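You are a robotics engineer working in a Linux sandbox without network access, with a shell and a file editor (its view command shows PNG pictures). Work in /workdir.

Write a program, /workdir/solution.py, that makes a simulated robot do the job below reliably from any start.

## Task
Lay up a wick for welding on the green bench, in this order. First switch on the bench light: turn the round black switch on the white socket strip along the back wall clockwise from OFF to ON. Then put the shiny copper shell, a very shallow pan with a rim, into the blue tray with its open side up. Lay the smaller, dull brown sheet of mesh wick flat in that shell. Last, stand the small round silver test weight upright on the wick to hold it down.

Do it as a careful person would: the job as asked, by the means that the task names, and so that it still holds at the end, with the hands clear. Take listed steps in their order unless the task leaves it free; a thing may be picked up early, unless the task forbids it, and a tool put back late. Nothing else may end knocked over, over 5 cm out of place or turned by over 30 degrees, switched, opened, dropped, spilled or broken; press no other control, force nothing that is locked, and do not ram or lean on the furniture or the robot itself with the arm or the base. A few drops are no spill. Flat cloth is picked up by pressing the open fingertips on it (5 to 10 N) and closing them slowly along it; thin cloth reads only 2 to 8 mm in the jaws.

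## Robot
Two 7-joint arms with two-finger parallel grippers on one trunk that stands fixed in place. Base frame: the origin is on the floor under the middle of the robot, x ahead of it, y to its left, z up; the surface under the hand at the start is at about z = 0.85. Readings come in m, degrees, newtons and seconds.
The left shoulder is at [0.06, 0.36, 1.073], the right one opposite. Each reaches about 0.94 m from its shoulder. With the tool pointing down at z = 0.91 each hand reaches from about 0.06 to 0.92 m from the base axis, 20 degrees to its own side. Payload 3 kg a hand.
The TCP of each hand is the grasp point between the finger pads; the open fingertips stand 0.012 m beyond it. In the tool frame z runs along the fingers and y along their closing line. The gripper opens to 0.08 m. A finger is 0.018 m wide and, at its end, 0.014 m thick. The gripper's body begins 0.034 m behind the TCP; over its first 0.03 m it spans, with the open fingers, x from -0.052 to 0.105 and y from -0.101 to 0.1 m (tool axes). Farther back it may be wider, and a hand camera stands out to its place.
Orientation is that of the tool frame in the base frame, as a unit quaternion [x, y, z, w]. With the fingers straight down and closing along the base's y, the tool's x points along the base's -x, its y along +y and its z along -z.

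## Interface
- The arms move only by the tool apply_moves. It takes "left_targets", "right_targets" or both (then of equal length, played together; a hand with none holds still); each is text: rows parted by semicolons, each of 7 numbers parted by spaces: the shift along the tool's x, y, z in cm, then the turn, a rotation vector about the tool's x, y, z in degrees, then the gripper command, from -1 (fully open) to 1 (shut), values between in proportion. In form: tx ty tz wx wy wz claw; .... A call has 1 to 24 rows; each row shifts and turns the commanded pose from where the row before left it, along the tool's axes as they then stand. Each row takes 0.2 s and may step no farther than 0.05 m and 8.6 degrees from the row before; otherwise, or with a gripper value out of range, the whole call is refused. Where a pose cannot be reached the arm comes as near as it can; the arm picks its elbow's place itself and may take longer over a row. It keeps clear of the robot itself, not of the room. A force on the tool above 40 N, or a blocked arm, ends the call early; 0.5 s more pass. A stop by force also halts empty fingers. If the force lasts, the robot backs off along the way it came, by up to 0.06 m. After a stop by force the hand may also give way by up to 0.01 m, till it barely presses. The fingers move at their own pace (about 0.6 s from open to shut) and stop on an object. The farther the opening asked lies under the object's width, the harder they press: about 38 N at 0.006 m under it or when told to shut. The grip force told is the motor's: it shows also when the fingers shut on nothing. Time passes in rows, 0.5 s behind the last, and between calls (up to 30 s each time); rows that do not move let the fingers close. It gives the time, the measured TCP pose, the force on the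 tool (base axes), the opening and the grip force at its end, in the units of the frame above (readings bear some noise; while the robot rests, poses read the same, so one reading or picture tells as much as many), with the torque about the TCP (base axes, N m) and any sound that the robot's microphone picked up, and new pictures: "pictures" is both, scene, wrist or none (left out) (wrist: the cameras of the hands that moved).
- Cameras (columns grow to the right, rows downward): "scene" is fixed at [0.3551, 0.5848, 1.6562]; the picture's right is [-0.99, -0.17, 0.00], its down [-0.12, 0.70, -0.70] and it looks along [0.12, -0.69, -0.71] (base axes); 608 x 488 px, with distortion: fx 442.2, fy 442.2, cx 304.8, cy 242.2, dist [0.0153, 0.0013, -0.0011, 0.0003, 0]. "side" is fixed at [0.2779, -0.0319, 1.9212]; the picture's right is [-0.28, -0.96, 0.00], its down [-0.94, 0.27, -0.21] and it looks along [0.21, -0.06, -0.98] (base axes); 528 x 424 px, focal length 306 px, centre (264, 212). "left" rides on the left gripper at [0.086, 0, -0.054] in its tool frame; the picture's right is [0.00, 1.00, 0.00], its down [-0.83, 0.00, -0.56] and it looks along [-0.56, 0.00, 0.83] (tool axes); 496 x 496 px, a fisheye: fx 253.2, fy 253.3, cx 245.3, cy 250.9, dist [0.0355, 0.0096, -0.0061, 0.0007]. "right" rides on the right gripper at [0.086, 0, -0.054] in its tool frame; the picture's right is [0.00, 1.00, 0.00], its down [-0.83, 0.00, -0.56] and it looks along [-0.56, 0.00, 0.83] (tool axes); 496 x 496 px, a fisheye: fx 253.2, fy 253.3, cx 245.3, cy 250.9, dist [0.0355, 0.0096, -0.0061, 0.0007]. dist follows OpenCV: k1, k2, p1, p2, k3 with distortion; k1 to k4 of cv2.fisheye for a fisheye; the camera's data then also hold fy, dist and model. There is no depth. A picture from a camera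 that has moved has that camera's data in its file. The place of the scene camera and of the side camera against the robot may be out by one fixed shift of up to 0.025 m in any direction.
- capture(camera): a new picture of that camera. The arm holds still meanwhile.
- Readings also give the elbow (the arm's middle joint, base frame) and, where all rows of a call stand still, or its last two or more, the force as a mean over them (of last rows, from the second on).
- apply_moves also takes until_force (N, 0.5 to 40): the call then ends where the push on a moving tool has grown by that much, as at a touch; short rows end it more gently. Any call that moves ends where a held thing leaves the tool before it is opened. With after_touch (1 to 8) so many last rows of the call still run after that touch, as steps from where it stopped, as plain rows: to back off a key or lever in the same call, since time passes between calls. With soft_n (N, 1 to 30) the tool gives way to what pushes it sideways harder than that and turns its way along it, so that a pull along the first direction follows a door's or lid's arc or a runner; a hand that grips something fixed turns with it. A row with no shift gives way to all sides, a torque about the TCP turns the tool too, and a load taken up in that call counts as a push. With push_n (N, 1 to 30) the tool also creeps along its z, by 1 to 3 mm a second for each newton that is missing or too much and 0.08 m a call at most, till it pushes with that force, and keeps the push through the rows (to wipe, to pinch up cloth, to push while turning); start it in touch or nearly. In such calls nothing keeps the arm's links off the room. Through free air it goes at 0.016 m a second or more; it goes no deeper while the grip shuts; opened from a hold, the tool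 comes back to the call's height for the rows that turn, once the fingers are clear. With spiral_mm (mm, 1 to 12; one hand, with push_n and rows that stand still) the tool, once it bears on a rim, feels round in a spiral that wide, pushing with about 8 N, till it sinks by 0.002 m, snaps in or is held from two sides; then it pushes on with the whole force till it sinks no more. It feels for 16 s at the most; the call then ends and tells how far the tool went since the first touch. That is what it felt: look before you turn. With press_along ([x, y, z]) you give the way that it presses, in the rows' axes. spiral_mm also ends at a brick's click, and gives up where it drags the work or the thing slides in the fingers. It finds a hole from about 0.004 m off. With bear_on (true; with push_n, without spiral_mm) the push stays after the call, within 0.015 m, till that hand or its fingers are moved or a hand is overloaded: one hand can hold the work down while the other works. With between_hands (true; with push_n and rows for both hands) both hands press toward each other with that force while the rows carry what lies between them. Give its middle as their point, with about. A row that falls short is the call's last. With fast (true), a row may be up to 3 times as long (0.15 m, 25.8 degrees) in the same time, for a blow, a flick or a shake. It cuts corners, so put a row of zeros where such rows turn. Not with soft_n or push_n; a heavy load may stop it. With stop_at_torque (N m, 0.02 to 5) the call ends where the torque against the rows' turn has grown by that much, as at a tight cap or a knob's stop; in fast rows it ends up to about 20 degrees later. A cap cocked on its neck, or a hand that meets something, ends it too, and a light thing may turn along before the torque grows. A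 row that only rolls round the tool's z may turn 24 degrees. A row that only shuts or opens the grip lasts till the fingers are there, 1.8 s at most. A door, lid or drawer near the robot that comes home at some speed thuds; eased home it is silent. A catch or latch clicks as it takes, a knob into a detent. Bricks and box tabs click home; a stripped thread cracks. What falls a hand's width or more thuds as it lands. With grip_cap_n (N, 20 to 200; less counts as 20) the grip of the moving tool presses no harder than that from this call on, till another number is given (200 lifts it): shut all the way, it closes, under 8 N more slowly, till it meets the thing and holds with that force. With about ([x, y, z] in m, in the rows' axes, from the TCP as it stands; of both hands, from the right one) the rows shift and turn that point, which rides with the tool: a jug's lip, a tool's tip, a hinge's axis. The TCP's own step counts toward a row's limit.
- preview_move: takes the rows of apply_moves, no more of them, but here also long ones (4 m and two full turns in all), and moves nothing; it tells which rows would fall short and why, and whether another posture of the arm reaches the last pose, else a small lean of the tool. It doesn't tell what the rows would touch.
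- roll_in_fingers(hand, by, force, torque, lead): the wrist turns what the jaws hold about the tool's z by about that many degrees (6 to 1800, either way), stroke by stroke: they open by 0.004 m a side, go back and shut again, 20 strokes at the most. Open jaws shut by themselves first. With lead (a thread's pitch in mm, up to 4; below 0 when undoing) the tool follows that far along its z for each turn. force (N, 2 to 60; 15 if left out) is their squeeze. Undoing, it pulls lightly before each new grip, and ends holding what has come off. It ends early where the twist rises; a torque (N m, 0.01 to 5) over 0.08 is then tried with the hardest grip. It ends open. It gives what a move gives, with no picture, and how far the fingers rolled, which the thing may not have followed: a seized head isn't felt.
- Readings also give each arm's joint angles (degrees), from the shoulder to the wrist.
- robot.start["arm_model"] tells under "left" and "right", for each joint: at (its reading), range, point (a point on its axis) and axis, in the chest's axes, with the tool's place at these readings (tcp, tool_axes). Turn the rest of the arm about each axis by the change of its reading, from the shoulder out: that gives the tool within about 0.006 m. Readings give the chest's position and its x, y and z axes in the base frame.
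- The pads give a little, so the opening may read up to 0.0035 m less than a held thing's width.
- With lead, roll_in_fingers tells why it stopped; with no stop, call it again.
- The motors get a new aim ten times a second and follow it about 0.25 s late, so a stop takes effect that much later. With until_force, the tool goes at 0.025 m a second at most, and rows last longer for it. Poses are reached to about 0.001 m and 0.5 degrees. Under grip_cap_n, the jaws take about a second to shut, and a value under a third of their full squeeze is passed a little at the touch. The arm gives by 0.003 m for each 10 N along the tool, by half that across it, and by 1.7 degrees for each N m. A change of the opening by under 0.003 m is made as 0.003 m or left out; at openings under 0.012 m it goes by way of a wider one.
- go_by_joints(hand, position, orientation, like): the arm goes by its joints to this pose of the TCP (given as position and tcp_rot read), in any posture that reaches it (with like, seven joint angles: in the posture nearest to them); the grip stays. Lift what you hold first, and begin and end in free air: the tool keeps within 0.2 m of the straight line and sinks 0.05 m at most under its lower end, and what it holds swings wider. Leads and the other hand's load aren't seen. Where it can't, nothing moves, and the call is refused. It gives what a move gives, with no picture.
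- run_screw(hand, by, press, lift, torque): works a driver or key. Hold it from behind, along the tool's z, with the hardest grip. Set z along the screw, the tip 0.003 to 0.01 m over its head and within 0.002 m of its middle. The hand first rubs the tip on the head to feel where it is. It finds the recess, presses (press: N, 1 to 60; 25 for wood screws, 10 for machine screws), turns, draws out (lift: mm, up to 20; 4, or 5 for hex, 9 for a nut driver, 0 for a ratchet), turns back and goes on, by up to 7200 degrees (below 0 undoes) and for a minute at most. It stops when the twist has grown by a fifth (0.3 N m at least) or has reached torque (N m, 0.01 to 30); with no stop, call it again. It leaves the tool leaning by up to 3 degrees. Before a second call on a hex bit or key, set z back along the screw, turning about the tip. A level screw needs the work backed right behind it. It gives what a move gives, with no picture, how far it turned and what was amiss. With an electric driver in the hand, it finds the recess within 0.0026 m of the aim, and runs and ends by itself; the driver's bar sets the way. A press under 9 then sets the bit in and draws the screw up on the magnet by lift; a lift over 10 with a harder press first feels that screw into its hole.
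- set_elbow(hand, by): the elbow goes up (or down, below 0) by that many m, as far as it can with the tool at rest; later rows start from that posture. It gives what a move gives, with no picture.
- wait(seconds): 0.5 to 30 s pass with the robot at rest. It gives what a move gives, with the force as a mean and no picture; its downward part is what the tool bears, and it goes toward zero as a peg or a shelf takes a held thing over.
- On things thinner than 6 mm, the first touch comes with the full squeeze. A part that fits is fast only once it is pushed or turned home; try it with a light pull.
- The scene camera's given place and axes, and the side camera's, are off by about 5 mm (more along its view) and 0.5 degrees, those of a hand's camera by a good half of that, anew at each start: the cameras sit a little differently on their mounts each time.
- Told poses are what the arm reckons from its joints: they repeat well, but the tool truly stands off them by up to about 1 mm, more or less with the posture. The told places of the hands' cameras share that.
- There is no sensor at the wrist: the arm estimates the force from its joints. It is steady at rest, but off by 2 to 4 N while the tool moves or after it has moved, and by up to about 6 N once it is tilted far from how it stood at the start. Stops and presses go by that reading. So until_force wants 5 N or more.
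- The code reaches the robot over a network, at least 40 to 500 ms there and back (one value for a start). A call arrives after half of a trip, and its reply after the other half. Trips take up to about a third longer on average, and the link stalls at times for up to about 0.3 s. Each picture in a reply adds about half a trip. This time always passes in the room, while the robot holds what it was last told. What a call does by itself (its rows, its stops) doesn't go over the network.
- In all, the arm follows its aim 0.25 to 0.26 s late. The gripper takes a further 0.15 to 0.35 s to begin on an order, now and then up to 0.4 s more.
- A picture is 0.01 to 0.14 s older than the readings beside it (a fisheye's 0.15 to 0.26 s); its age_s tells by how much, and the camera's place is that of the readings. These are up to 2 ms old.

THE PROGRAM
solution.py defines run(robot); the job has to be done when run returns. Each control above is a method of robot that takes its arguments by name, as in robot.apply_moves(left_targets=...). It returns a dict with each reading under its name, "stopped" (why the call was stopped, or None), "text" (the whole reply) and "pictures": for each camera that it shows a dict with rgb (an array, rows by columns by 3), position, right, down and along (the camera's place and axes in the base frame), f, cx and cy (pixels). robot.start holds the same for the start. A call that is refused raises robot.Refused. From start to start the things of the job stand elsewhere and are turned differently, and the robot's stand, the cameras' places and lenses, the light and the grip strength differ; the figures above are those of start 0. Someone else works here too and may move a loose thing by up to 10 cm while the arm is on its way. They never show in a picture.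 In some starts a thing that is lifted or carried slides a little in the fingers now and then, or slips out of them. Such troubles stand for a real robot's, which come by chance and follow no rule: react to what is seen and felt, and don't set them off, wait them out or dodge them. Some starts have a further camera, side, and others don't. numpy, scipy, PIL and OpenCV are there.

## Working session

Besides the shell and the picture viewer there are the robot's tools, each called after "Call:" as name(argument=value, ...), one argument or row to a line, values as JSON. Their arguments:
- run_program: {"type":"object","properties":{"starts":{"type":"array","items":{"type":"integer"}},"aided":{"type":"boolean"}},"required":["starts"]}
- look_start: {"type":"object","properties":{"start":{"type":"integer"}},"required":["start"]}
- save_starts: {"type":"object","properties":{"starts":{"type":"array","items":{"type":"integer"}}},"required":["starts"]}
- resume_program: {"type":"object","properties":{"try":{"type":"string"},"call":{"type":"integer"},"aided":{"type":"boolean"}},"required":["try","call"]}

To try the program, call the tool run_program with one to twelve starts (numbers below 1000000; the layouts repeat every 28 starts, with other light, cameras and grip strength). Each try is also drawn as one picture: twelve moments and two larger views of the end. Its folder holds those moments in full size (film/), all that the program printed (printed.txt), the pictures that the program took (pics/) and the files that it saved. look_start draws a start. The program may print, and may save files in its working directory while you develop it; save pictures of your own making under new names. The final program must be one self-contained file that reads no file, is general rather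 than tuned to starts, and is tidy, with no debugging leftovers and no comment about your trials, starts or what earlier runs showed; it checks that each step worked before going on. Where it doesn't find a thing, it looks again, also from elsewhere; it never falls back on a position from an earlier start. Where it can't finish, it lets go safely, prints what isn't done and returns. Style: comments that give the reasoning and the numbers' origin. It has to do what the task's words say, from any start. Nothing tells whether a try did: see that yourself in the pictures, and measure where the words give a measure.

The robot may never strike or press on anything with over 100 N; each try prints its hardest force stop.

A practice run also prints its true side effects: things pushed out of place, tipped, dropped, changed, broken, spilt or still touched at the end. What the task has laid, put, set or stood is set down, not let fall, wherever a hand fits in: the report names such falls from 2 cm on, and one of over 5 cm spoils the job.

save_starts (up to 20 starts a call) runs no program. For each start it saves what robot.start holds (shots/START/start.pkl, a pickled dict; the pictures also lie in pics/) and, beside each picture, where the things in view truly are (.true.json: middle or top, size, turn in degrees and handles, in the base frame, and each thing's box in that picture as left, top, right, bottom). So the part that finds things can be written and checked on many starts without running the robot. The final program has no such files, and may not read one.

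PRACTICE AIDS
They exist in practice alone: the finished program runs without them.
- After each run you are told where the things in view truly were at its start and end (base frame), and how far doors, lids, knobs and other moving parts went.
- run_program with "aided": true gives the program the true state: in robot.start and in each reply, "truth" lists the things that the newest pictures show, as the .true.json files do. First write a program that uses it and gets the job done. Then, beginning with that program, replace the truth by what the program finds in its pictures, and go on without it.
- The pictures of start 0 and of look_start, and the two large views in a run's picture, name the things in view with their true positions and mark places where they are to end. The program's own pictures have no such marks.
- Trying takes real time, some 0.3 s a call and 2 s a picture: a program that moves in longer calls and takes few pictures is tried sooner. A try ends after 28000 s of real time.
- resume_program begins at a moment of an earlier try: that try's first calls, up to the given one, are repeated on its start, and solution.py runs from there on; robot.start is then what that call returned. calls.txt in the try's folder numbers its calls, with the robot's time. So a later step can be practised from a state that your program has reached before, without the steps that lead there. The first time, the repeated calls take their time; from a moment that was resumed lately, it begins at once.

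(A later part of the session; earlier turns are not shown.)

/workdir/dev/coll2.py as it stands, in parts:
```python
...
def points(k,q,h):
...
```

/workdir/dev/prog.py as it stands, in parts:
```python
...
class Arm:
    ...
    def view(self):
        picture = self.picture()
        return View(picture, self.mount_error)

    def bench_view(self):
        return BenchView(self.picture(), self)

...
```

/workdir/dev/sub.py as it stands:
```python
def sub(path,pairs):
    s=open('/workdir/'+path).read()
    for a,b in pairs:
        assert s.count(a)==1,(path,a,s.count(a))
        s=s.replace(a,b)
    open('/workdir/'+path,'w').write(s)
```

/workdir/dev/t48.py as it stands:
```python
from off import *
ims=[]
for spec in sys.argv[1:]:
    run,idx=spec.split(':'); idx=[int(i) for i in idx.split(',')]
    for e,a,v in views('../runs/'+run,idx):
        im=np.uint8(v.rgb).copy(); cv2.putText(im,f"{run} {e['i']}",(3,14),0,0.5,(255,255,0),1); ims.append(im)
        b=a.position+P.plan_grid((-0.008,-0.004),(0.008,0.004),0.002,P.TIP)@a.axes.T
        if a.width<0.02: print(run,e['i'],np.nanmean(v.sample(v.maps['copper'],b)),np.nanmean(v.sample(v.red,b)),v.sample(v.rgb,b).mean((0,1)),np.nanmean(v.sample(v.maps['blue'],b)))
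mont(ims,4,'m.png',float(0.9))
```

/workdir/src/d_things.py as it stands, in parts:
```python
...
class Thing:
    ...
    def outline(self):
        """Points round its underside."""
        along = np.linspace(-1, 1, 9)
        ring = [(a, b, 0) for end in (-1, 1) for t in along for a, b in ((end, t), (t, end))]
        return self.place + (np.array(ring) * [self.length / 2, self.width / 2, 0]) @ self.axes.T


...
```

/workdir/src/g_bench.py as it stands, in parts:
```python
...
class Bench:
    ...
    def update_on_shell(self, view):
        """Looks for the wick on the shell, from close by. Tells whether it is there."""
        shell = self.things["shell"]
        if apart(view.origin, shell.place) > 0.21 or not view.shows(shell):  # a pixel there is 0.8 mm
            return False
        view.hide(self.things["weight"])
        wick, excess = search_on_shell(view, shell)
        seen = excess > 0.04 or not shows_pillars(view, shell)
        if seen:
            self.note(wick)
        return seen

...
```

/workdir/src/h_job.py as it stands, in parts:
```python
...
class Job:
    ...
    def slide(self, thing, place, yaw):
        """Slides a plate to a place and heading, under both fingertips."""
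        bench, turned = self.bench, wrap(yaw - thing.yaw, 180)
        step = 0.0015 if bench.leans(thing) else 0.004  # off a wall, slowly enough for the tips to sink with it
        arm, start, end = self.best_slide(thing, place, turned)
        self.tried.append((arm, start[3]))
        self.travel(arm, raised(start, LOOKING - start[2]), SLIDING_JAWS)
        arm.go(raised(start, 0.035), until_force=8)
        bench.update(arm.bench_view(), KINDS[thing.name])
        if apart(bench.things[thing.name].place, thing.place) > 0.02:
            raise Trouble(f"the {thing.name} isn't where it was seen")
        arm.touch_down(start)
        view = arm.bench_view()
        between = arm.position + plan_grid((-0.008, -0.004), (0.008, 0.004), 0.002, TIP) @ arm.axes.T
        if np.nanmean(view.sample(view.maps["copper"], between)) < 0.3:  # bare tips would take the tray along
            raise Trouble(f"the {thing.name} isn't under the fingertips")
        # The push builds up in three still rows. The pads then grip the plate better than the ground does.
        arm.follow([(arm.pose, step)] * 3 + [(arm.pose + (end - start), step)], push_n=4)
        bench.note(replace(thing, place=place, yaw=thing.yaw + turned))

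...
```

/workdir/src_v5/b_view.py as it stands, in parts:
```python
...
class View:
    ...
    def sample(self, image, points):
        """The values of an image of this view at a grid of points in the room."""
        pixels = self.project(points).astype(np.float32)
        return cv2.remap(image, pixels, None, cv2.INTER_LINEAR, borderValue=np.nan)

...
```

View /workdir/dev/m.png

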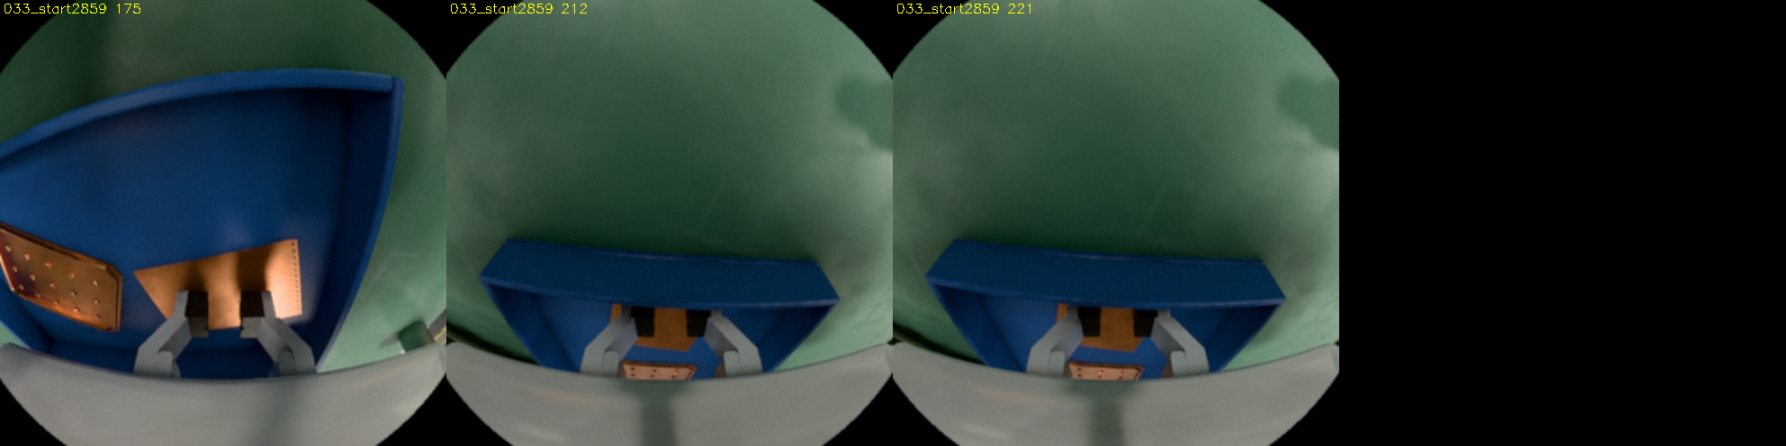

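```bash
cd /workdir/dev; python t48.py 036_start2913:144,170,172; cd ..; sed -n 237,272p src/d_things.py
```

```text
def steel(view, grid, on_mat):
    """Where a level grid of 1 mm shows steel in front of the mat.

    The floor and the welder are grey too. So is glare on the mat, and steel must stand out from the 7 cm around.
    """
    behind = view.origin + (grid - view.origin) * (BENCH - view.origin[2]) / (grid[..., 2:] - view.origin[2])
    odd = 0
    for layer in (view.red / view.green / 0.6, view.shade / 0.45, view.maps["grey"]):  # 1 is a plain difference
        values = np.nan_to_num(view.sample(layer.astype(np.float32), grid))
        coded = np.clip(60 + 14 * values, 0, 255).astype(np.uint8)  # so wide a median takes bytes only
        odd = np.hypot(odd, (coded.astype(np.float32) - cv2.medianBlur(coded, 71)) / 14)
    return np.nan_to_num(view.sample(view.maps["grey"], grid) * np.minimum(odd, 1), nan=0.2) * on_mat(behind)


def search_upright(view, low, high, foot, allowed, on_mat):
    """The likeliest place of the upright weight, with its score of up to 1.

    Its sides mirror whatever it stands on. Only the top of its knob and its shoulder look grey.
    """
    distance, score = np.hypot(*np.mgrid[-22:23, -22:23]), 0  # in mm
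    for (height, radius), inner, outer, share in zip(WEIGHT_DISCS, (11, 4), ((5.5, 10), (0.5, 4.5)), (0.6, 0.4)):
        grid = plan_grid(np.subtract(low, 0.03), np.add(high, 0.03), 0.001, foot + height)
        template = band(distance - 1000 * radius, (0.5, inner), outer)
        score += share * cv2.filter2D(steel(view, grid, on_mat), -1, template)
    score -= ~allowed(grid)
    cell = np.unravel_index(score.argmax(), score.shape)
    return replace(WEIGHT, place=np.append(grid[cell][:2], foot)), score[cell]


def outside_toppled(offsets, yaw):
    """How far points lie outside the toppled weight's outline, in mm; `offsets` are taken from its middle."""
    along, across, _ = np.moveaxis(offsets @ turn("z", yaw) + [TOPPLED.length / 2, 0, 0], -1, 0)
    return 1000 * np.min([np.max([start - along, along - end, abs(across) - radius], axis=0)
                          for start, end, radius in WEIGHT_PARTS], axis=0)
```

View /workdir/dev/m.png

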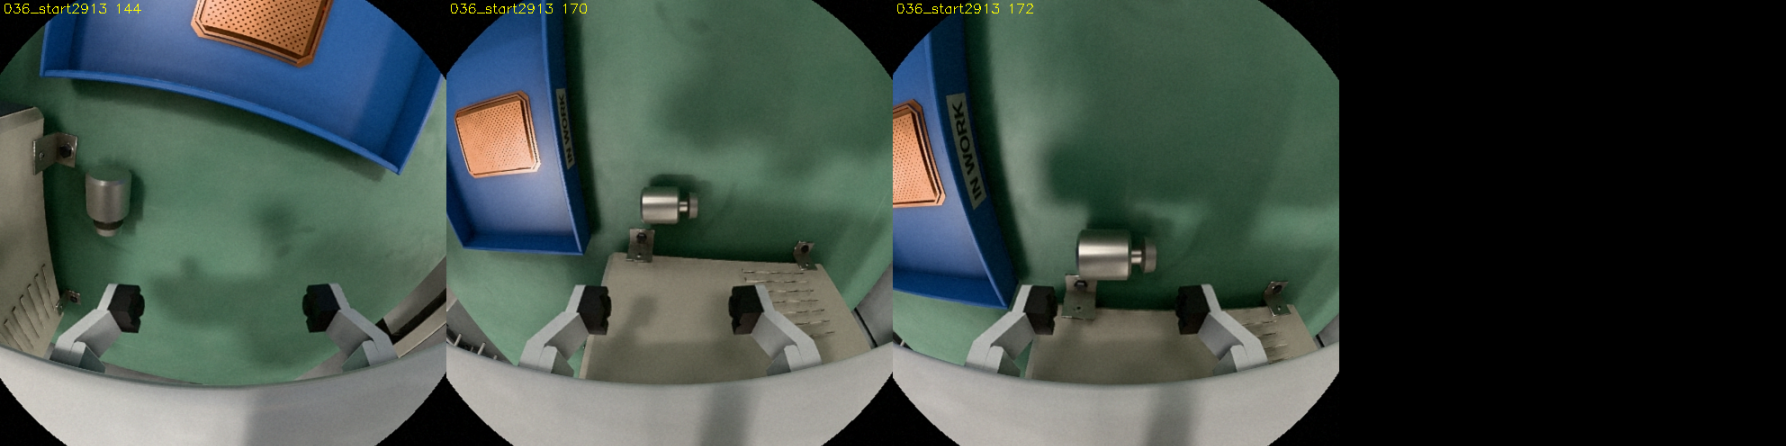

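```bash
cd /workdir; sed -n 1,236p src/d_things.py
```

```text
# ---------------------------------------------------------------------------------------------- the things, seen

@dataclass(frozen=True, eq=False)
class Thing:
    """A loose thing as a box. `place` is the middle of its underside, `yaw` the heading of its long side."""
    name: str
    colour: str
    length: float
    width: float
    height: float
    brim: float = 0.0  # height of the edge that makes its outline
    corner: float = 0.0  # radius of its upright edges
    place: np.ndarray = None
    yaw: float = 0.0

    @property
    def axes(self):
        return turn("z", self.yaw)

    @property
    def toppled(self):
        return self.name == "weight" and self.length > self.height

    @property
    def span(self):
        """Its size along y; for a held thing, that is from jaw to jaw."""
        return abs(self.axes[1, :2]) @ [self.length, self.width]

    def outside(self, points):
        """How far points lie outside its footprint; negative inside."""
        beyond = np.abs((points - self.place) @ self.axes[:, :2]) - [self.length / 2, self.width / 2] + self.corner
        return np.linalg.norm(np.maximum(beyond, 0), axis=-1) + np.minimum(beyond.max(axis=-1), 0) - self.corner

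    def distance(self, points):
        """How far points lie beside or above it; negative inside."""
        beside, above = self.outside(points), points[..., 2] - self.place[2] - self.height
        return np.hypot(np.maximum(beside, 0), np.maximum(above, 0)) + np.minimum(np.maximum(beside, above), 0)

    def outline(self):
        """Points round its underside."""
        along = np.linspace(-1, 1, 9)
        ring = [(a, b, 0) for end in (-1, 1) for t in along for a, b in ((end, t), (t, end))]
        return self.place + (np.array(ring) * [self.length / 2, self.width / 2, 0]) @ self.axes.T


# Shell and wick both range from dark brown to white glare with the light, so their sizes tell them apart.
SHELL = Thing("shell", "copper", 0.090, 0.070, 0.0035, brim=0.0013)
WICK = Thing("wick", "copper", 0.076, 0.056, 0.0013, brim=0.0013)
TRAY = Thing("tray", "blue", 0.220, 0.160, 0.028, brim=0.025)
WEIGHT = Thing("weight", "grey", 0.029, 0.029, 0.044, corner=0.0145)
TOPPLED = Thing("weight", "grey", 0.044, 0.029, 0.029)  # the weight on its side, heading from foot to knob
STACK = SHELL.height + WICK.height
TRAY_FLOOR = BENCH + 0.004
TRAY_WALL = 0.006
SHELL_RIM = 0.003
PILLAR_PITCH = np.array([0.0145, 0.0176])  # of the 5 by 3 pillars in the shell, which the wick rests on
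# The weight's body, neck and knob: height from, height to, radius.
WEIGHT_PARTS = [(0, 0.030, 0.0145), (0.028, 0.040, 0.004), (0.038, 0.044, 0.0102)]
WEIGHT_DISCS = [(0.044, 0.0102), (0.027, 0.0145)]  # height and radius of the knob's top and the body's shoulder


def box_corners(low, high):
    return np.array(list(itertools.product(*zip(low, high))))


class BenchView(View):
    """A view of the bench, with a map for each colour: 1 where it is, 0 where not, NaN where the hand hides it."""

    def __init__(self, picture, arm):
        super().__init__(picture, arm.mount_error)
        if arm.tints is None:  # the camera's first view of the bench, from high up, gives its colour cast
            tints, middle = self.tints(), plan_grid((0.3, -0.3), (0.55, 0.2), 0.005, BENCH)
            arm.tints = [np.nanmedian(part, axis=(0, 1)) for part in (tints[GRIPPER_BODY], self.sample(tints, middle))]
        grey, mat = arm.tints
        self.shade = np.log(self.rgb.mean(axis=2) + 8)
        self.red, blue = np.moveaxis(self.tints() - grey, 2, 0)
        self.green = grey[0] - mat[0]  # about 0.33; copper lies about 0.45 to the other side of grey
        white = self.rgb[..., :2].min(axis=2) > 240  # glare on either metal
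        tintless = np.minimum(2 + 2.5 * self.red / self.green, 2.5 - 8 * np.maximum(self.red, blue))
        # Each map passes 0.5 about halfway between the tint of its thing and that of the ground around it.
        maps = {"copper": np.maximum(0.5 + (self.red - 0.03) / 0.3, white),
                "blue": 0.5 + (blue - 0.22) / 0.25,
                "grey": np.maximum(tintless, white)}
        hidden = self.hidden_by(arm)
        self.maps = {name: np.where(hidden, np.nan, np.clip(m, 0, 1)).astype(np.float32) for name, m in maps.items()}

    def hidden_by(self, arm):
        """The pixels taken up by the fingers, the gripper's body and the black outside the lens's circle."""
        hidden = np.ones(self.rgb.shape[:2], np.uint8)
        cv2.circle(hidden, np.round(self.centre).astype(int).tolist(), 272, 0, -1)
        gap = arm.width / 2
        parts = [box_corners([-0.010, gap - 0.001, -0.012], [0.011, gap + 0.016, 0.013]),
                 np.vstack([box_corners([-0.011, gap + 0.004, -0.012], [0.012, gap + 0.018, -0.008]),
                            box_corners([-0.011, gap + 0.010, -0.036], [0.015, gap + 0.040, -0.026])])]
        for part, mirror in itertools.product(parts, ([1, 1, 1], [1, -1, 1])):
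            pixels = self.project(arm.position + (part * mirror) @ arm.axes.T)
            cv2.fillConvexPoly(hidden, cv2.convexHull(np.round(pixels).astype(np.int32)), 1)
        across = np.linspace(-0.2, 0.2, 41)
        edge = self.project(arm.position + np.outer(across, arm.axes[:, 1]) + arm.axes @ [0.026, 0, -0.035])
        cv2.fillPoly(hidden, [np.round([*edge, (700, 700), (-200, 700)]).astype(np.int32)], 1)
        return hidden > 0

    def shows(self, thing):
        """Whether the whole top of a thing is in view."""
        return not np.isnan(self.sample(self.maps["grey"], thing.outline()[None] + thing.height * UP)).any()

    def hide(self, thing):
        """Counts what a thing covers as hidden."""
        corners = self.project(np.vstack([thing.outline(), thing.outline() + thing.height * UP]))
        cover = cv2.fillConvexPoly(np.zeros(self.rgb.shape[:2], np.uint8), cv2.convexHull(corners.astype(np.int32)), 1)
        for values in self.maps.values():
            values[cv2.dilate(cover, disc(5)) > 0] = np.nan


def plan_grid(low, high, step, height):
    x, y = np.meshgrid(np.arange(low[0], high[0], step), np.arange(low[1], high[1], step))
    return np.stack([x, y, np.full_like(x, height)], axis=-1)


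def band(depth, inner, outer):
    """Template that answers 1 to a colour that fills `inner` inside an outline and none of `outer` outside it."""
    inside, outside = (-inner[1] < depth) & (depth < -inner[0]), (outer[0] < depth) & (depth < outer[1])
    return (inside / inside.sum() - outside / outside.sum()).astype(np.float32)


def search_outline(view, kind, low, high, foot, allowed):
    """The pose between the corners `low` and `high` that fits a flat box best, with its score of up to 1."""
    step = 0.002 if kind.length < 0.1 else 0.004
    reach = np.hypot(kind.length, kind.width) / 2 + 5 * step
    grid = plan_grid(np.subtract(low, reach), np.add(high, reach), step, foot + 0.7 * kind.brim)
    seen = np.nan_to_num(view.sample(view.maps[kind.colour], grid), nan=0.5)
    span = np.arange(-int(reach / step), int(reach / step) + 1) * step
    x, y = np.meshgrid(span, span)
    barred = ~allowed(grid)
    best, best_score = None, -np.inf
    for yaw in range(0, 180, 5):
        cos, sin = np.cos(np.radians(yaw)), np.sin(np.radians(yaw))
        depth = np.maximum(abs(x * cos + y * sin) - kind.length / 2, abs(y * cos - x * sin) - kind.width / 2) / step
        score = cv2.filter2D(seen, -1, band(depth, (0.5, 3), (1, 3.5)), borderType=cv2.BORDER_REPLICATE) - barred
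        cell = np.unravel_index(score.argmax(), score.shape)
        if score[cell] > best_score:
            best, best_score = replace(kind, place=np.append(grid[cell][:2], foot), yaw=float(yaw)), score[cell]
    return best, best_score


def fit_outline(view, guess, slack):
    """Fits a flat box to its colour's edges, which may be `slack` off. Gives it and the share of each side seen.

    The sides come in the order +x, -x, +y, -y of the box.
    """
    half = np.array([guess.length, guess.width, 0]) / 2
    normals = np.repeat([[1.0, 0, 0], [-1, 0, 0], [0, 1, 0], [0, -1, 0]], 20, axis=0)
    tangents = np.cross(UP, normals)
    spots = normals * half + tangents * (half - 0.008) * np.tile(np.linspace(-1, 1, 20), 4)[:, None]  # not the corners
    pixel = 1000 * apart(guess.place, view.origin) / view.focal[0]  # its size there, in mm
    # How firmly x, y, z (mm) and yaw are held to the guess. The height may give a little, since from close by
    # the box's size tells its distance better than the camera's told place does.
    stiffness = np.array([0.05, 0.05, 3 * pixel, 0.05])

    def posed(change):
        return replace(guess, place=guess.place + change[:3] / 1000, yaw=guess.yaw + change[3])

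    thing, change = guess, np.zeros(4)
    for reach in (slack, slack / 2, slack / 3):
        outward = normals @ thing.axes.T
        # A wall that faces the camera ends the outline at its foot, any other at its top.
        faces_camera = np.sum((view.origin - thing.place - spots @ thing.axes.T) * outward, axis=1) > 0
        rim = spots + np.outer(~faces_camera, UP * thing.brim)
        offsets = np.linspace(-reach, reach, 41)
        probes = (thing.place + rim @ thing.axes.T)[:, None] + offsets[:, None] * outward[:, None]
        level = view.sample(view.maps[thing.colour], probes) - 0.5
        falls = (level[:, :-1] > 0) & (level[:, 1:] <= 0)
        found = np.flatnonzero(falls.any(axis=1))
        if len(found) < 12:
            return guess, np.zeros(4)
        index = np.where(falls, np.abs(offsets[:-1]), np.inf).argmin(axis=1)[found]
        share = level[found, index] / (level[found, index] - level[found, index + 1])
        sights = probes[found, index] + share[:, None] * (probes[found, index + 1] - probes[found, index]) - view.origin

        def misses(change):  # between each line of sight and its side; the colours bleed out by half a pixel
            trial = posed(change)
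            across = np.cross(sights, tangents[found] @ trial.axes.T)
            gaps = np.sum((trial.place + rim[found] @ trial.axes.T - view.origin) * across, axis=1)
            return 1000 * gaps / np.linalg.norm(across, axis=1) + pixel / 2

        def costs(change):  # a miss of over half a pixel counts less and less, as it may be some other edge
            return np.append(np.arcsinh(2 * misses(change) / pixel) * pixel / 2, stiffness * change)

        change = least_squares(costs, change).x
        thing = posed(change)
    agree = found[np.abs(misses(change)) < 0.5 + 1.2 * pixel]
    return posed(change * [1, 1, 0, 1]), np.bincount(agree // 20, minlength=4) / 20


def shows_pillars(view, shell):
    """Whether the shell lies bare and open side up: the pillars' places are then 3 to 7 times as rough as the rest."""
    spots = plan_grid((-0.036, -0.026), (0.036, 0.026), 0.0005, shell.height)
    shade = view.sample(view.shade, shell.place + spots @ shell.axes.T)
    rough = np.abs(cv2.GaussianBlur(shade, (0, 0), 1.6) - cv2.GaussianBlur(shade, (0, 0), 3.2))
    to_pillar = np.linalg.norm(wrap(spots[..., :2], PILLAR_PITCH), axis=-1)
    return np.median(rough[to_pillar < 0.002]) > 2 * np.median(rough[to_pillar > 0.006])


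def search_on_shell(view, shell):
    """The likeliest pose of the wick on or against the shell, and the share of it that sticks out.

    Both have one colour. So the wick is where faint straight edges run round a smooth field, which takes in
    whatever copper there is outside the shell.
    """
    step, half, margin = 0.0005, 280, 100
    span = np.arange(-half, half + 1) * step
    grid = shell.place + np.dstack(np.meshgrid(span, span)) @ shell.axes[:, :2].T + STACK * UP
    copper = view.sample(view.maps["copper"], grid)
    layers = np.dstack([cv2.medianBlur(np.nan_to_num(view.sample(view.shade, grid)), 5),  # without the mesh's holes
                        np.nan_to_num(2 * copper - 1) * (shell.outside(grid) > 0.0015),
                        cv2.dilate(np.isnan(copper).astype(np.float32), disc(4))])
    size, best = [round(WICK.width / step), round(WICK.length / step)], (-np.inf,)
    for yaw in range(-90, 90, 2):
        turned = cv2.warpAffine(layers, cv2.getRotationMatrix2D((half, half), yaw, 1), layers.shape[:2])
        shade, excess, hidden = cv2.split(turned)
        excess, sides = cv2.blur(excess, size[::-1]), []
        for axis in (0, 1):
            slope = ndimage.gaussian_filter1d(shade, 1.2, axis, order=1)
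            slope = np.abs(ndimage.uniform_filter1d(slope, 15, 1 - axis))
            edge = np.where(hidden > 0, 0.2, slope / (slope + 0.025))  # a faint edge counts almost like a strong one
            edge = ndimage.uniform_filter1d(edge, size[1 - axis] - 6, 1 - axis)
            field = ndimage.uniform_filter1d(edge, 9, axis)  # taken 2 to 6 mm inside the edge
            sides += [np.roll(edge, way * size[axis] // 2, axis) - np.roll(field, way * (size[axis] // 2 - 8), axis)
                      for way in (-1, 1)]
        score = (2 * excess + np.mean(sides, axis=0) + 0.5 * np.min(sides, axis=0))[margin:-margin, margin:-margin]
        row, column = np.add(np.unravel_index(score.argmax(), score.shape), margin)
        best = max(best, (score.max(), shell.yaw + yaw, span[column], span[row], excess[row, column]))
    _, yaw, x, y, excess = best
    return replace(WICK, place=shell.place + turn("z", yaw) @ [x, y, 0], yaw=yaw), excess
```

```bash
cd /workdir; python - <<'E'
import sys; sys.path.insert(0,'dev')
from sub import sub
sub('src/g_bench.py',[("""        view.hide(self.things["weight"])
        wick, excess""","""        if view.share("copper", 0.2 * shell.place + 0.8 * shell.outline()) < 0.3:  # the shell itself has gone
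            return False
        view.hide(self.things["weight"])
        wick, excess""")])
sub('src/d_things.py',[("""    def hide(self, thing):""","""    def share(self, colour, points):
        \"\"\"How much of a colour there is at these points.\"\"\"
        return np.nanmean(self.sample(self.maps[colour], points.reshape(1, -1, 3)))

    def hide(self, thing):""")])
sub('src/h_job.py',[("""        view = arm.bench_view()
        between = arm.position""","""        between = arm.position"""),("""        if np.nanmean(view.sample(view.maps["copper"], between)) < 0.3:  # bare""","""        if arm.bench_view().share("copper", between) < 0.3:  # bare""")])
E
sh dev/build.sh src/z_dbg.py; cat src/b_view.py src/c_knob.py src/f_switch.py; cat src/z_dbg.py | cut -c1-200
```

```text
# ---------------------------------------------------------------------------------------------- pictures

# Outline of one black finger pad with the jaws fully open, in pixels from the picture's centre, for a camera
# that sits exactly as drawn. The other pad is its mirror image. The pads' middles are 0.09 m apart.
PAD_OUTLINE = np.array([(116.4, 66.9), (95.8, 69.1), (93.4, 73.6), (94.0, 77.4), (90.0, 82.1), (88.8, 87.6),
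                        (89.2, 95.4), (90.6, 100.1), (94.6, 104.1), (93.1, 109.4), (97.1, 121.0), (114.5, 119.5),
                        (129.5, 95.2), (119.4, 70.4)])
PAD_MIDDLE = np.array([107.0, 94.0])
PAD_SPAN = 0.09
GRIPPER_BODY = np.s_[455:480, 200:300]  # plain grey, at the bottom of every wrist picture


class View:
    """One picture of a wrist camera, with its fisheye model."""

    def __init__(self, picture, mount_error=(0, 0, 0)):
        self.rgb = picture["rgb"].astype(np.float32)
        self.axes = np.array([picture["right"], picture["down"], picture["along"]], float).T
        self.origin = picture["position"] + self.axes @ mount_error
        self.focal = np.array([picture["f"], picture["fy"]])
        self.centre = np.array([picture["cx"], picture["cy"]])
        self.lens = [*picture["dist"][::-1], 1.0]

    def project(self, points):
        local = (points - self.origin) @ self.axes
        off_axis = np.linalg.norm(local[..., :2], axis=-1) + 1e-12
        angle = np.arctan2(off_axis, local[..., 2])
        scale = angle * np.polyval(self.lens, angle ** 2) / off_axis
        return local[..., :2] * scale[..., None] * self.focal + self.centre

    def ray(self, pixel):
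        flat = (pixel - self.centre) / self.focal
        angle = bent = np.linalg.norm(flat) + 1e-12
        for _ in range(6):  # the distortion is slight, so this settles fast
            angle = bent / np.polyval(self.lens, angle ** 2)
        return self.axes @ np.append(flat / bent * np.sin(angle), np.cos(angle))

    def sample(self, image, points):
        """The values of an image of this view at a grid of points in the room."""
        pixels = self.project(points).astype(np.float32)
        return cv2.remap(image, pixels, None, cv2.INTER_LINEAR, borderValue=np.nan)

    def tints(self):
        """Red and blue against green, as logarithms: shade leaves them alone, a colour cast only shifts them."""
        level = np.log(cv2.GaussianBlur(self.rgb, (0, 0), 0.6) + 8)
        return level[..., [0, 2]] - level[..., [1]]

    def lightness(self):
        """From 0 for the black pads to 1 for anything half as bright as the gripper's body."""
        grey = self.rgb.mean(axis=2)
        return np.clip((grey / np.median(grey[GRIPPER_BODY]) - 0.2) / 0.3, 0, 1).astype(np.float32)

    def find_mount_error(self, lightness):
        """How far the camera sits off its told place, in its own axes, judged by where the open pads appear.

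        The pads' known span gives their distance, and with it the place of the point between them.
        """
        zoom, half, search = 4, 34, 24  # the search covers 10 mm, about four times the usual error
        pad = np.zeros((2 * half * zoom + 1,) * 2, np.uint8)
        cv2.fillPoly(pad, [np.round((PAD_OUTLINE - PAD_MIDDLE + half) * zoom).astype(np.int32)], 1)
        inner = pad - cv2.erode(pad, disc(4 * zoom))
        outer = cv2.dilate(pad, disc(4 * zoom)) - pad
        template = (outer / outer.sum() - inner / inner.sum()).astype(np.float32)
        span = np.arange(-(half + search) * zoom, (half + search) * zoom + 1) / zoom
        size = 1.0  # of the pads in this picture, known after the first round
        for _ in range(2):
            told, seen = [], []
            for mirror in ([-1, 1], [1, 1]):
                grid = self.centre + mirror * (PAD_MIDDLE + size * np.stack(np.meshgrid(span, span), axis=-1))
                patch = cv2.remap(lightness, grid.astype(np.float32), None, cv2.INTER_LINEAR)
                best = cv2.minMaxLoc(cv2.matchTemplate(patch, template, cv2.TM_CCORR))[3]
                for rays, offset in ((told, 0), (seen, size * (np.array(best) / zoom - search))):
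                    ray = self.ray(self.centre + mirror * (PAD_MIDDLE + offset)) @ self.axes
                    rays.append(ray / ray[2])
            told, seen = ((a + b) / 2 * PAD_SPAN / (b[0] - a[0]) for a, b in (told, seen))
            size = np.linalg.norm(told) / np.linalg.norm(seen)
        return told - seen


def crossing(lines):
    """The point nearest to all lines (origin, direction), and how far the farthest of them passes from it."""
    across = [np.eye(3) - np.outer(direction, direction) for _, direction in lines]
    point = np.linalg.lstsq(sum(across), sum(a @ origin for a, (origin, _) in zip(across, lines)), rcond=None)[0]
    return point, max(np.linalg.norm(a @ (point - origin)) for a, (origin, _) in zip(across, lines))


# ---------------------------------------------------------------------------------------------- the switch, seen

KNOB_RADIUS = 0.0175  # of its round body
KNOB_FRONT = 0.026  # the bar of the knob stands this far proud of the socket strip
KNOB_BODY = 0.010  # and its round body, whose outline is seen, this far on average


def knob_candidates(view):
    """Lines of sight to round black spots on a bright ground, each with its angular radius and roundness."""
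    grey = cv2.GaussianBlur(view.rgb.mean(axis=2), (0, 0), 0.7)
    ground = cv2.morphologyEx(grey, cv2.MORPH_CLOSE, disc(17))  # wipes out spots as large as the knob from 0.3 m
    dark = (grey < 0.45 * ground) & (ground > 0.4 * np.percentile(grey, 98))
    found = []
    for outline in cv2.findContours(dark.astype(np.uint8), cv2.RETR_EXTERNAL, cv2.CHAIN_APPROX_NONE)[0]:
        middle, radius = cv2.minEnclosingCircle(outline)
        roundness = cv2.contourArea(cv2.convexHull(outline)) / (np.pi * radius ** 2 + 1e-9)
        if radius > 4 and roundness > 0.55:  # the black plug on the strip hangs together with its cord
            found.append(((view.origin, view.ray(np.array(middle))), radius / view.focal[0], roundness))
    return found


def find_knobs(views):
    """Places on the back wall where two views agree on a spot of the knob's size, the roundest first."""
    found = []
    for first, second in itertools.combinations([knob_candidates(view) for view in views], 2):
        for pair in itertools.product(first, second):
            point, miss = crossing([line for line, _, _ in pair])
            radii = [angle * apart(point, line[0]) for line, angle, _ in pair]
            on_wall = 0.75 < point[0] < 1.15 and abs(point[1]) < 0.45 and 0.1 < point[2] - BENCH < 0.35
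            if on_wall and miss < 0.006 and all(0.75 < radius / KNOB_RADIUS < 1.4 for radius in radii):
                found.append((sum(roundness for _, _, roundness in pair), point + [KNOB_BODY, 0, 0]))
    return [point for _, point in sorted(found, key=lambda item: -item[0])]


def read_knob(view, foot):
    """Reads a close view of the knob whose foot on the strip is about at `foot`.

    Gives the lines of sight to the middle of its body and to its white pointer, and the pointer's slant:
    about -45 at OFF (up and left), +45 at ON.
    """
    step, half = 0.0004, 110
    span = np.arange(-half, half + 1) * step
    right, down = np.meshgrid(span, span)
    wall = foot + np.stack([np.full_like(right, -KNOB_BODY), -right, -down], axis=-1)
    grey = view.sample(view.rgb, wall).mean(axis=2)
    dark = cv2.morphologyEx((grey < 0.45 * np.percentile(grey, 80)).astype(np.uint8), cv2.MORPH_OPEN, disc(5))
    outlines = cv2.findContours(dark, cv2.RETR_EXTERNAL, cv2.CHAIN_APPROX_NONE)[0]
    shape = np.zeros_like(dark)
    if outlines:  # the pointer cuts a notch into the outline, which the hull closes
        cv2.fillConvexPoly(shape, cv2.convexHull(max(outlines, key=cv2.contourArea)), 1)
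    body = cv2.morphologyEx(shape, cv2.MORPH_OPEN, disc(0.85 * KNOB_RADIUS / step))
    if not 0.7 < body.sum() * step ** 2 / (np.pi * KNOB_RADIUS ** 2) < 1.5:
        raise Trouble("no round knob in the close view")
    marks = cv2.morphologyEx(grey, cv2.MORPH_TOPHAT, disc(8)) * shape
    labels, count = ndimage.label(marks > 0.5 * marks.max())
    best = None
    for label in range(1, count + 1):
        mark = marks * (labels == label)
        spread = np.cov([right.ravel(), -down.ravel()], aweights=mark.ravel(), bias=True)
        variances, directions = np.linalg.eigh(spread)
        width, length = np.sqrt(12 * np.abs(variances))  # of a bar with that spread; the pointer is 3 by 12 mm
        if 0.008 < length < 0.017 and 0.0015 < width < 0.005 and (best is None or mark.sum() > best[0].sum()):
            best = mark, wrap(np.degrees(np.arctan2(*directions[:, 1])), 180)
    if best is None:
        raise Trouble("no pointer on the knob")
    sights = [np.average(wall.reshape(-1, 3), axis=0, weights=w.ravel()) - view.origin for w in (body, best[0])]
    return [(view.origin, sight / np.linalg.norm(sight)) for sight in sights], best[1]


# ---------------------------------------------------------------------------------------------- the switch, turned

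# How each hand comes at the knob: pitch, yaw, roll, and a posture in which the wrist passes 2 cm or more
# from the welder's box. The left wrist can only make the quarter turn with its camera on top.
KNOB_STANCES = {"left": (12, -10, 180, [38, 72, -52, 48, -35, -10, -93]),
                "right": (20, -6, 0, [50, 82, -75, 50, 50, 15, 25])}
CAMERA_IN_TOOL = np.array([0.086, 0.0, -0.054])
ON_SLANT = 35  # the pointer rests in a detent, at -45 or +45, so anything past this is ON


def inspect_knob(arm, foot, offset):
    """Reads the knob with the camera at `offset` from its foot, looking from under the fingers."""
    *_, roll, like = KNOB_STANCES[arm.side]
    axes = stance(-6, 25)
    arm.jump(foot + offset - axes @ CAMERA_IN_TOOL, axes, [*like[:6], like[6] + roll])
    return read_knob(arm.view(), foot)


def measure_knob(arm, foot):
    """The knob's foot on the strip and its pointer's slant, from three close views."""
    pointers = []
    for offset in ([-0.26, 0, 0.07], [-0.19, 0.06, 0.02], [-0.17, 0, 0]):
        ((origin, sight), pointer), slant = inspect_knob(arm, foot, offset)
        pointers.append(pointer)
        if len(pointers) == 3:  # the pointer gives the depth, the view along the axis gives the middle
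            point, miss = crossing(pointers)
            if miss > 0.002:
                raise Trouble("the views of the pointer don't agree")
            foot = point + [KNOB_FRONT, 0, 0]
        foot = origin + sight * (foot[0] - KNOB_BODY - origin[0]) / sight[0] + [KNOB_BODY, 0, 0]
    return foot, slant


def turn_knob(arm, foot, slant):
    """Grips the knob's bar, 9 mm thick, and turns it from `slant` clockwise to its stop at ON."""
    pitch, yaw, roll, like = KNOB_STANCES[arm.side]
    forward = stance(yaw, pitch)[:, 2]
    grip = foot + [0.008 - KNOB_FRONT, 0, 0] - TIP * forward  # fingertips 8 mm down the bar, 6 short of the body

    def stand_off(back, up, twist):
        arm.jump(grip - back * forward + up * UP, stance(yaw, pitch, roll + twist),
                 [*like[:6], like[6] + arm.sign * twist])

    arm.open(0.026)
    stand_off(0.06, 0.04, slant)
    stand_off(0.02, 0, slant)
    arm.glide(grip, stance(yaw, pitch, roll + slant), step=0.002, until_force=8)
    try:
        if (grip - arm.position) @ forward > 0.006:
            raise Trouble("the fingers didn't get over the knob's bar")
        arm.shut(0.009, 20)
        if not 0.005 < arm.width < 0.014:
            raise Trouble("the jaws didn't close on the knob's bar")
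        sweep = 49 - slant  # 4 degrees past ON make up for the give of pads and wrist
        arm.play([[0, 0, 0, 0, 0, sweep / 24]] * 24, stop_at_torque=0.9)  # more than the detents take
    finally:
        arm.open(0.026)
        arm.glide(arm.position - 0.015 * forward + 0.003 * UP, step=0.005)
        arm.glide(arm.position - 0.02 * forward + 0.04 * UP, step=0.01)
        stand_off(0.07, 0.06, 0)


def switch_on(arms):
    """Finds the light switch and turns it on. Gives its foot on the strip."""
    views = []
    for x, y, z in ((0.55, 0.17, 1.25), (0.60, 0.24, 1.20), (0.48, 0.14, 1.30)):  # both cameras face the wall
        for arm in arms:
            arm.jump([x, -arm.sign * y, z], stance(arm.sign * 12, 50), [20, -10, 10, 120, 0, 35, 20])
            views.append(arm.view())
        for foot in find_knobs(views)[:2]:
            # The left arm keeps farther from the welder, so it does the work wherever it reaches.
            # Its fingertips stop short of the foot, so that may be 0.028 beyond the arm's reach of 0.94.
            arm, other = arms if apart(foot, arms[0].shoulder) < 0.968 else arms[::-1]
            other.park()
            try:
                for _ in range(3):
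                    foot, slant = measure_knob(arm, foot)
                    if slant < ON_SLANT:
                        turn_knob(arm, foot, slant)
                        _, slant = inspect_knob(arm, foot, [-0.17, 0, 0])
                    if slant > ON_SLANT:
                        return foot
            except Trouble as trouble:
                print("At the switch:", trouble)
            finally:
                arm.open()
                arm.jump([0.55, -arm.sign * 0.2, 1.25], stance(0, 70), [20, -10, 10, 120, 0, 55, 20])
    raise Trouble("the light switch could not be turned on")



_NM={'shell':'clean shell','wick':'mesh wick','tray':'wick tray','weight':'test weight'}
def _err(t):
    tt=T(_NM[t.name])
    return '' if not tt else f"err {((t.place[:2]-tt['centre'][:2])*1000).round(1)} z{(t.place[2]-tt['foot_top_z'][0])*1000:.1f} y{wrap(t.yaw-tt['yaw'],180):.1f} tilt{tt['tilt']} {'LYING' if t.toppled
_find=Bench.find
def _f(self,view,kind,near=None,foot=BENCH):
    t,s=_find(self,view,kind,near,foot); _say(f'      find {kind.name} {s:.2f}',*((t.place,round(t.yaw,1),_err(t)) if t else ())); return t,s
Bench.find=_f
_fit=fit_outline
def fit_outline(view,thing,slack):
    t,s=_fit(view,thing,slack); _say(f'        fit {t.name} {s}',_err(t)); return t,s
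def _log(cls,name,fmt):
    f=getattr(cls,name)
    def g(self,*a):
        r=f(self,*a); _say('    ',name,fmt(self,a,r)); return r
    setattr(cls,name,g)
_log(Bench,'update_on_shell',lambda s,a,r:f"{r} "+(f"{((s.things['wick'].place-s.things['shell'].place)@s.things['shell'].axes*1000).round(1)} {_err(s.things['wick'])}" if r else ''))
_log(Bench,'update_leaning',lambda s,a,r:f"{r} "+(_err(s.things[a[1].name]) if r else ''))
_log(Job,'next_action',lambda s,a,r:f"##### step {s.step.name}: {r[0].name} {r[1]}")
_log(Bench,'confirm',lambda s,a,r:f"{a[1].name} {r} "+_err(s.things[a[1].name]))
_log(Job,'aim',lambda s,a,r:f"{(a[0].place*1000).round(1)}")
_ja=Job.lay_up
def _lay(self):
    try: _ja(self)
    finally:
        s,w,g,t=(T(_NM[n]) for n in('shell','wick','weight','tray'))
        a=turn('z',s['yaw'])
        _print('END wick',((np.array(w['centre'])-s['centre'])@a*1000).round(1),'yaw',round(wrap(w['yaw']-s['yaw'],180)),'tilt',w['tilt'],'| weight',((np.array(g['centre'])-w['centre'])@a*1000).round(
Job.lay_up=_lay
```

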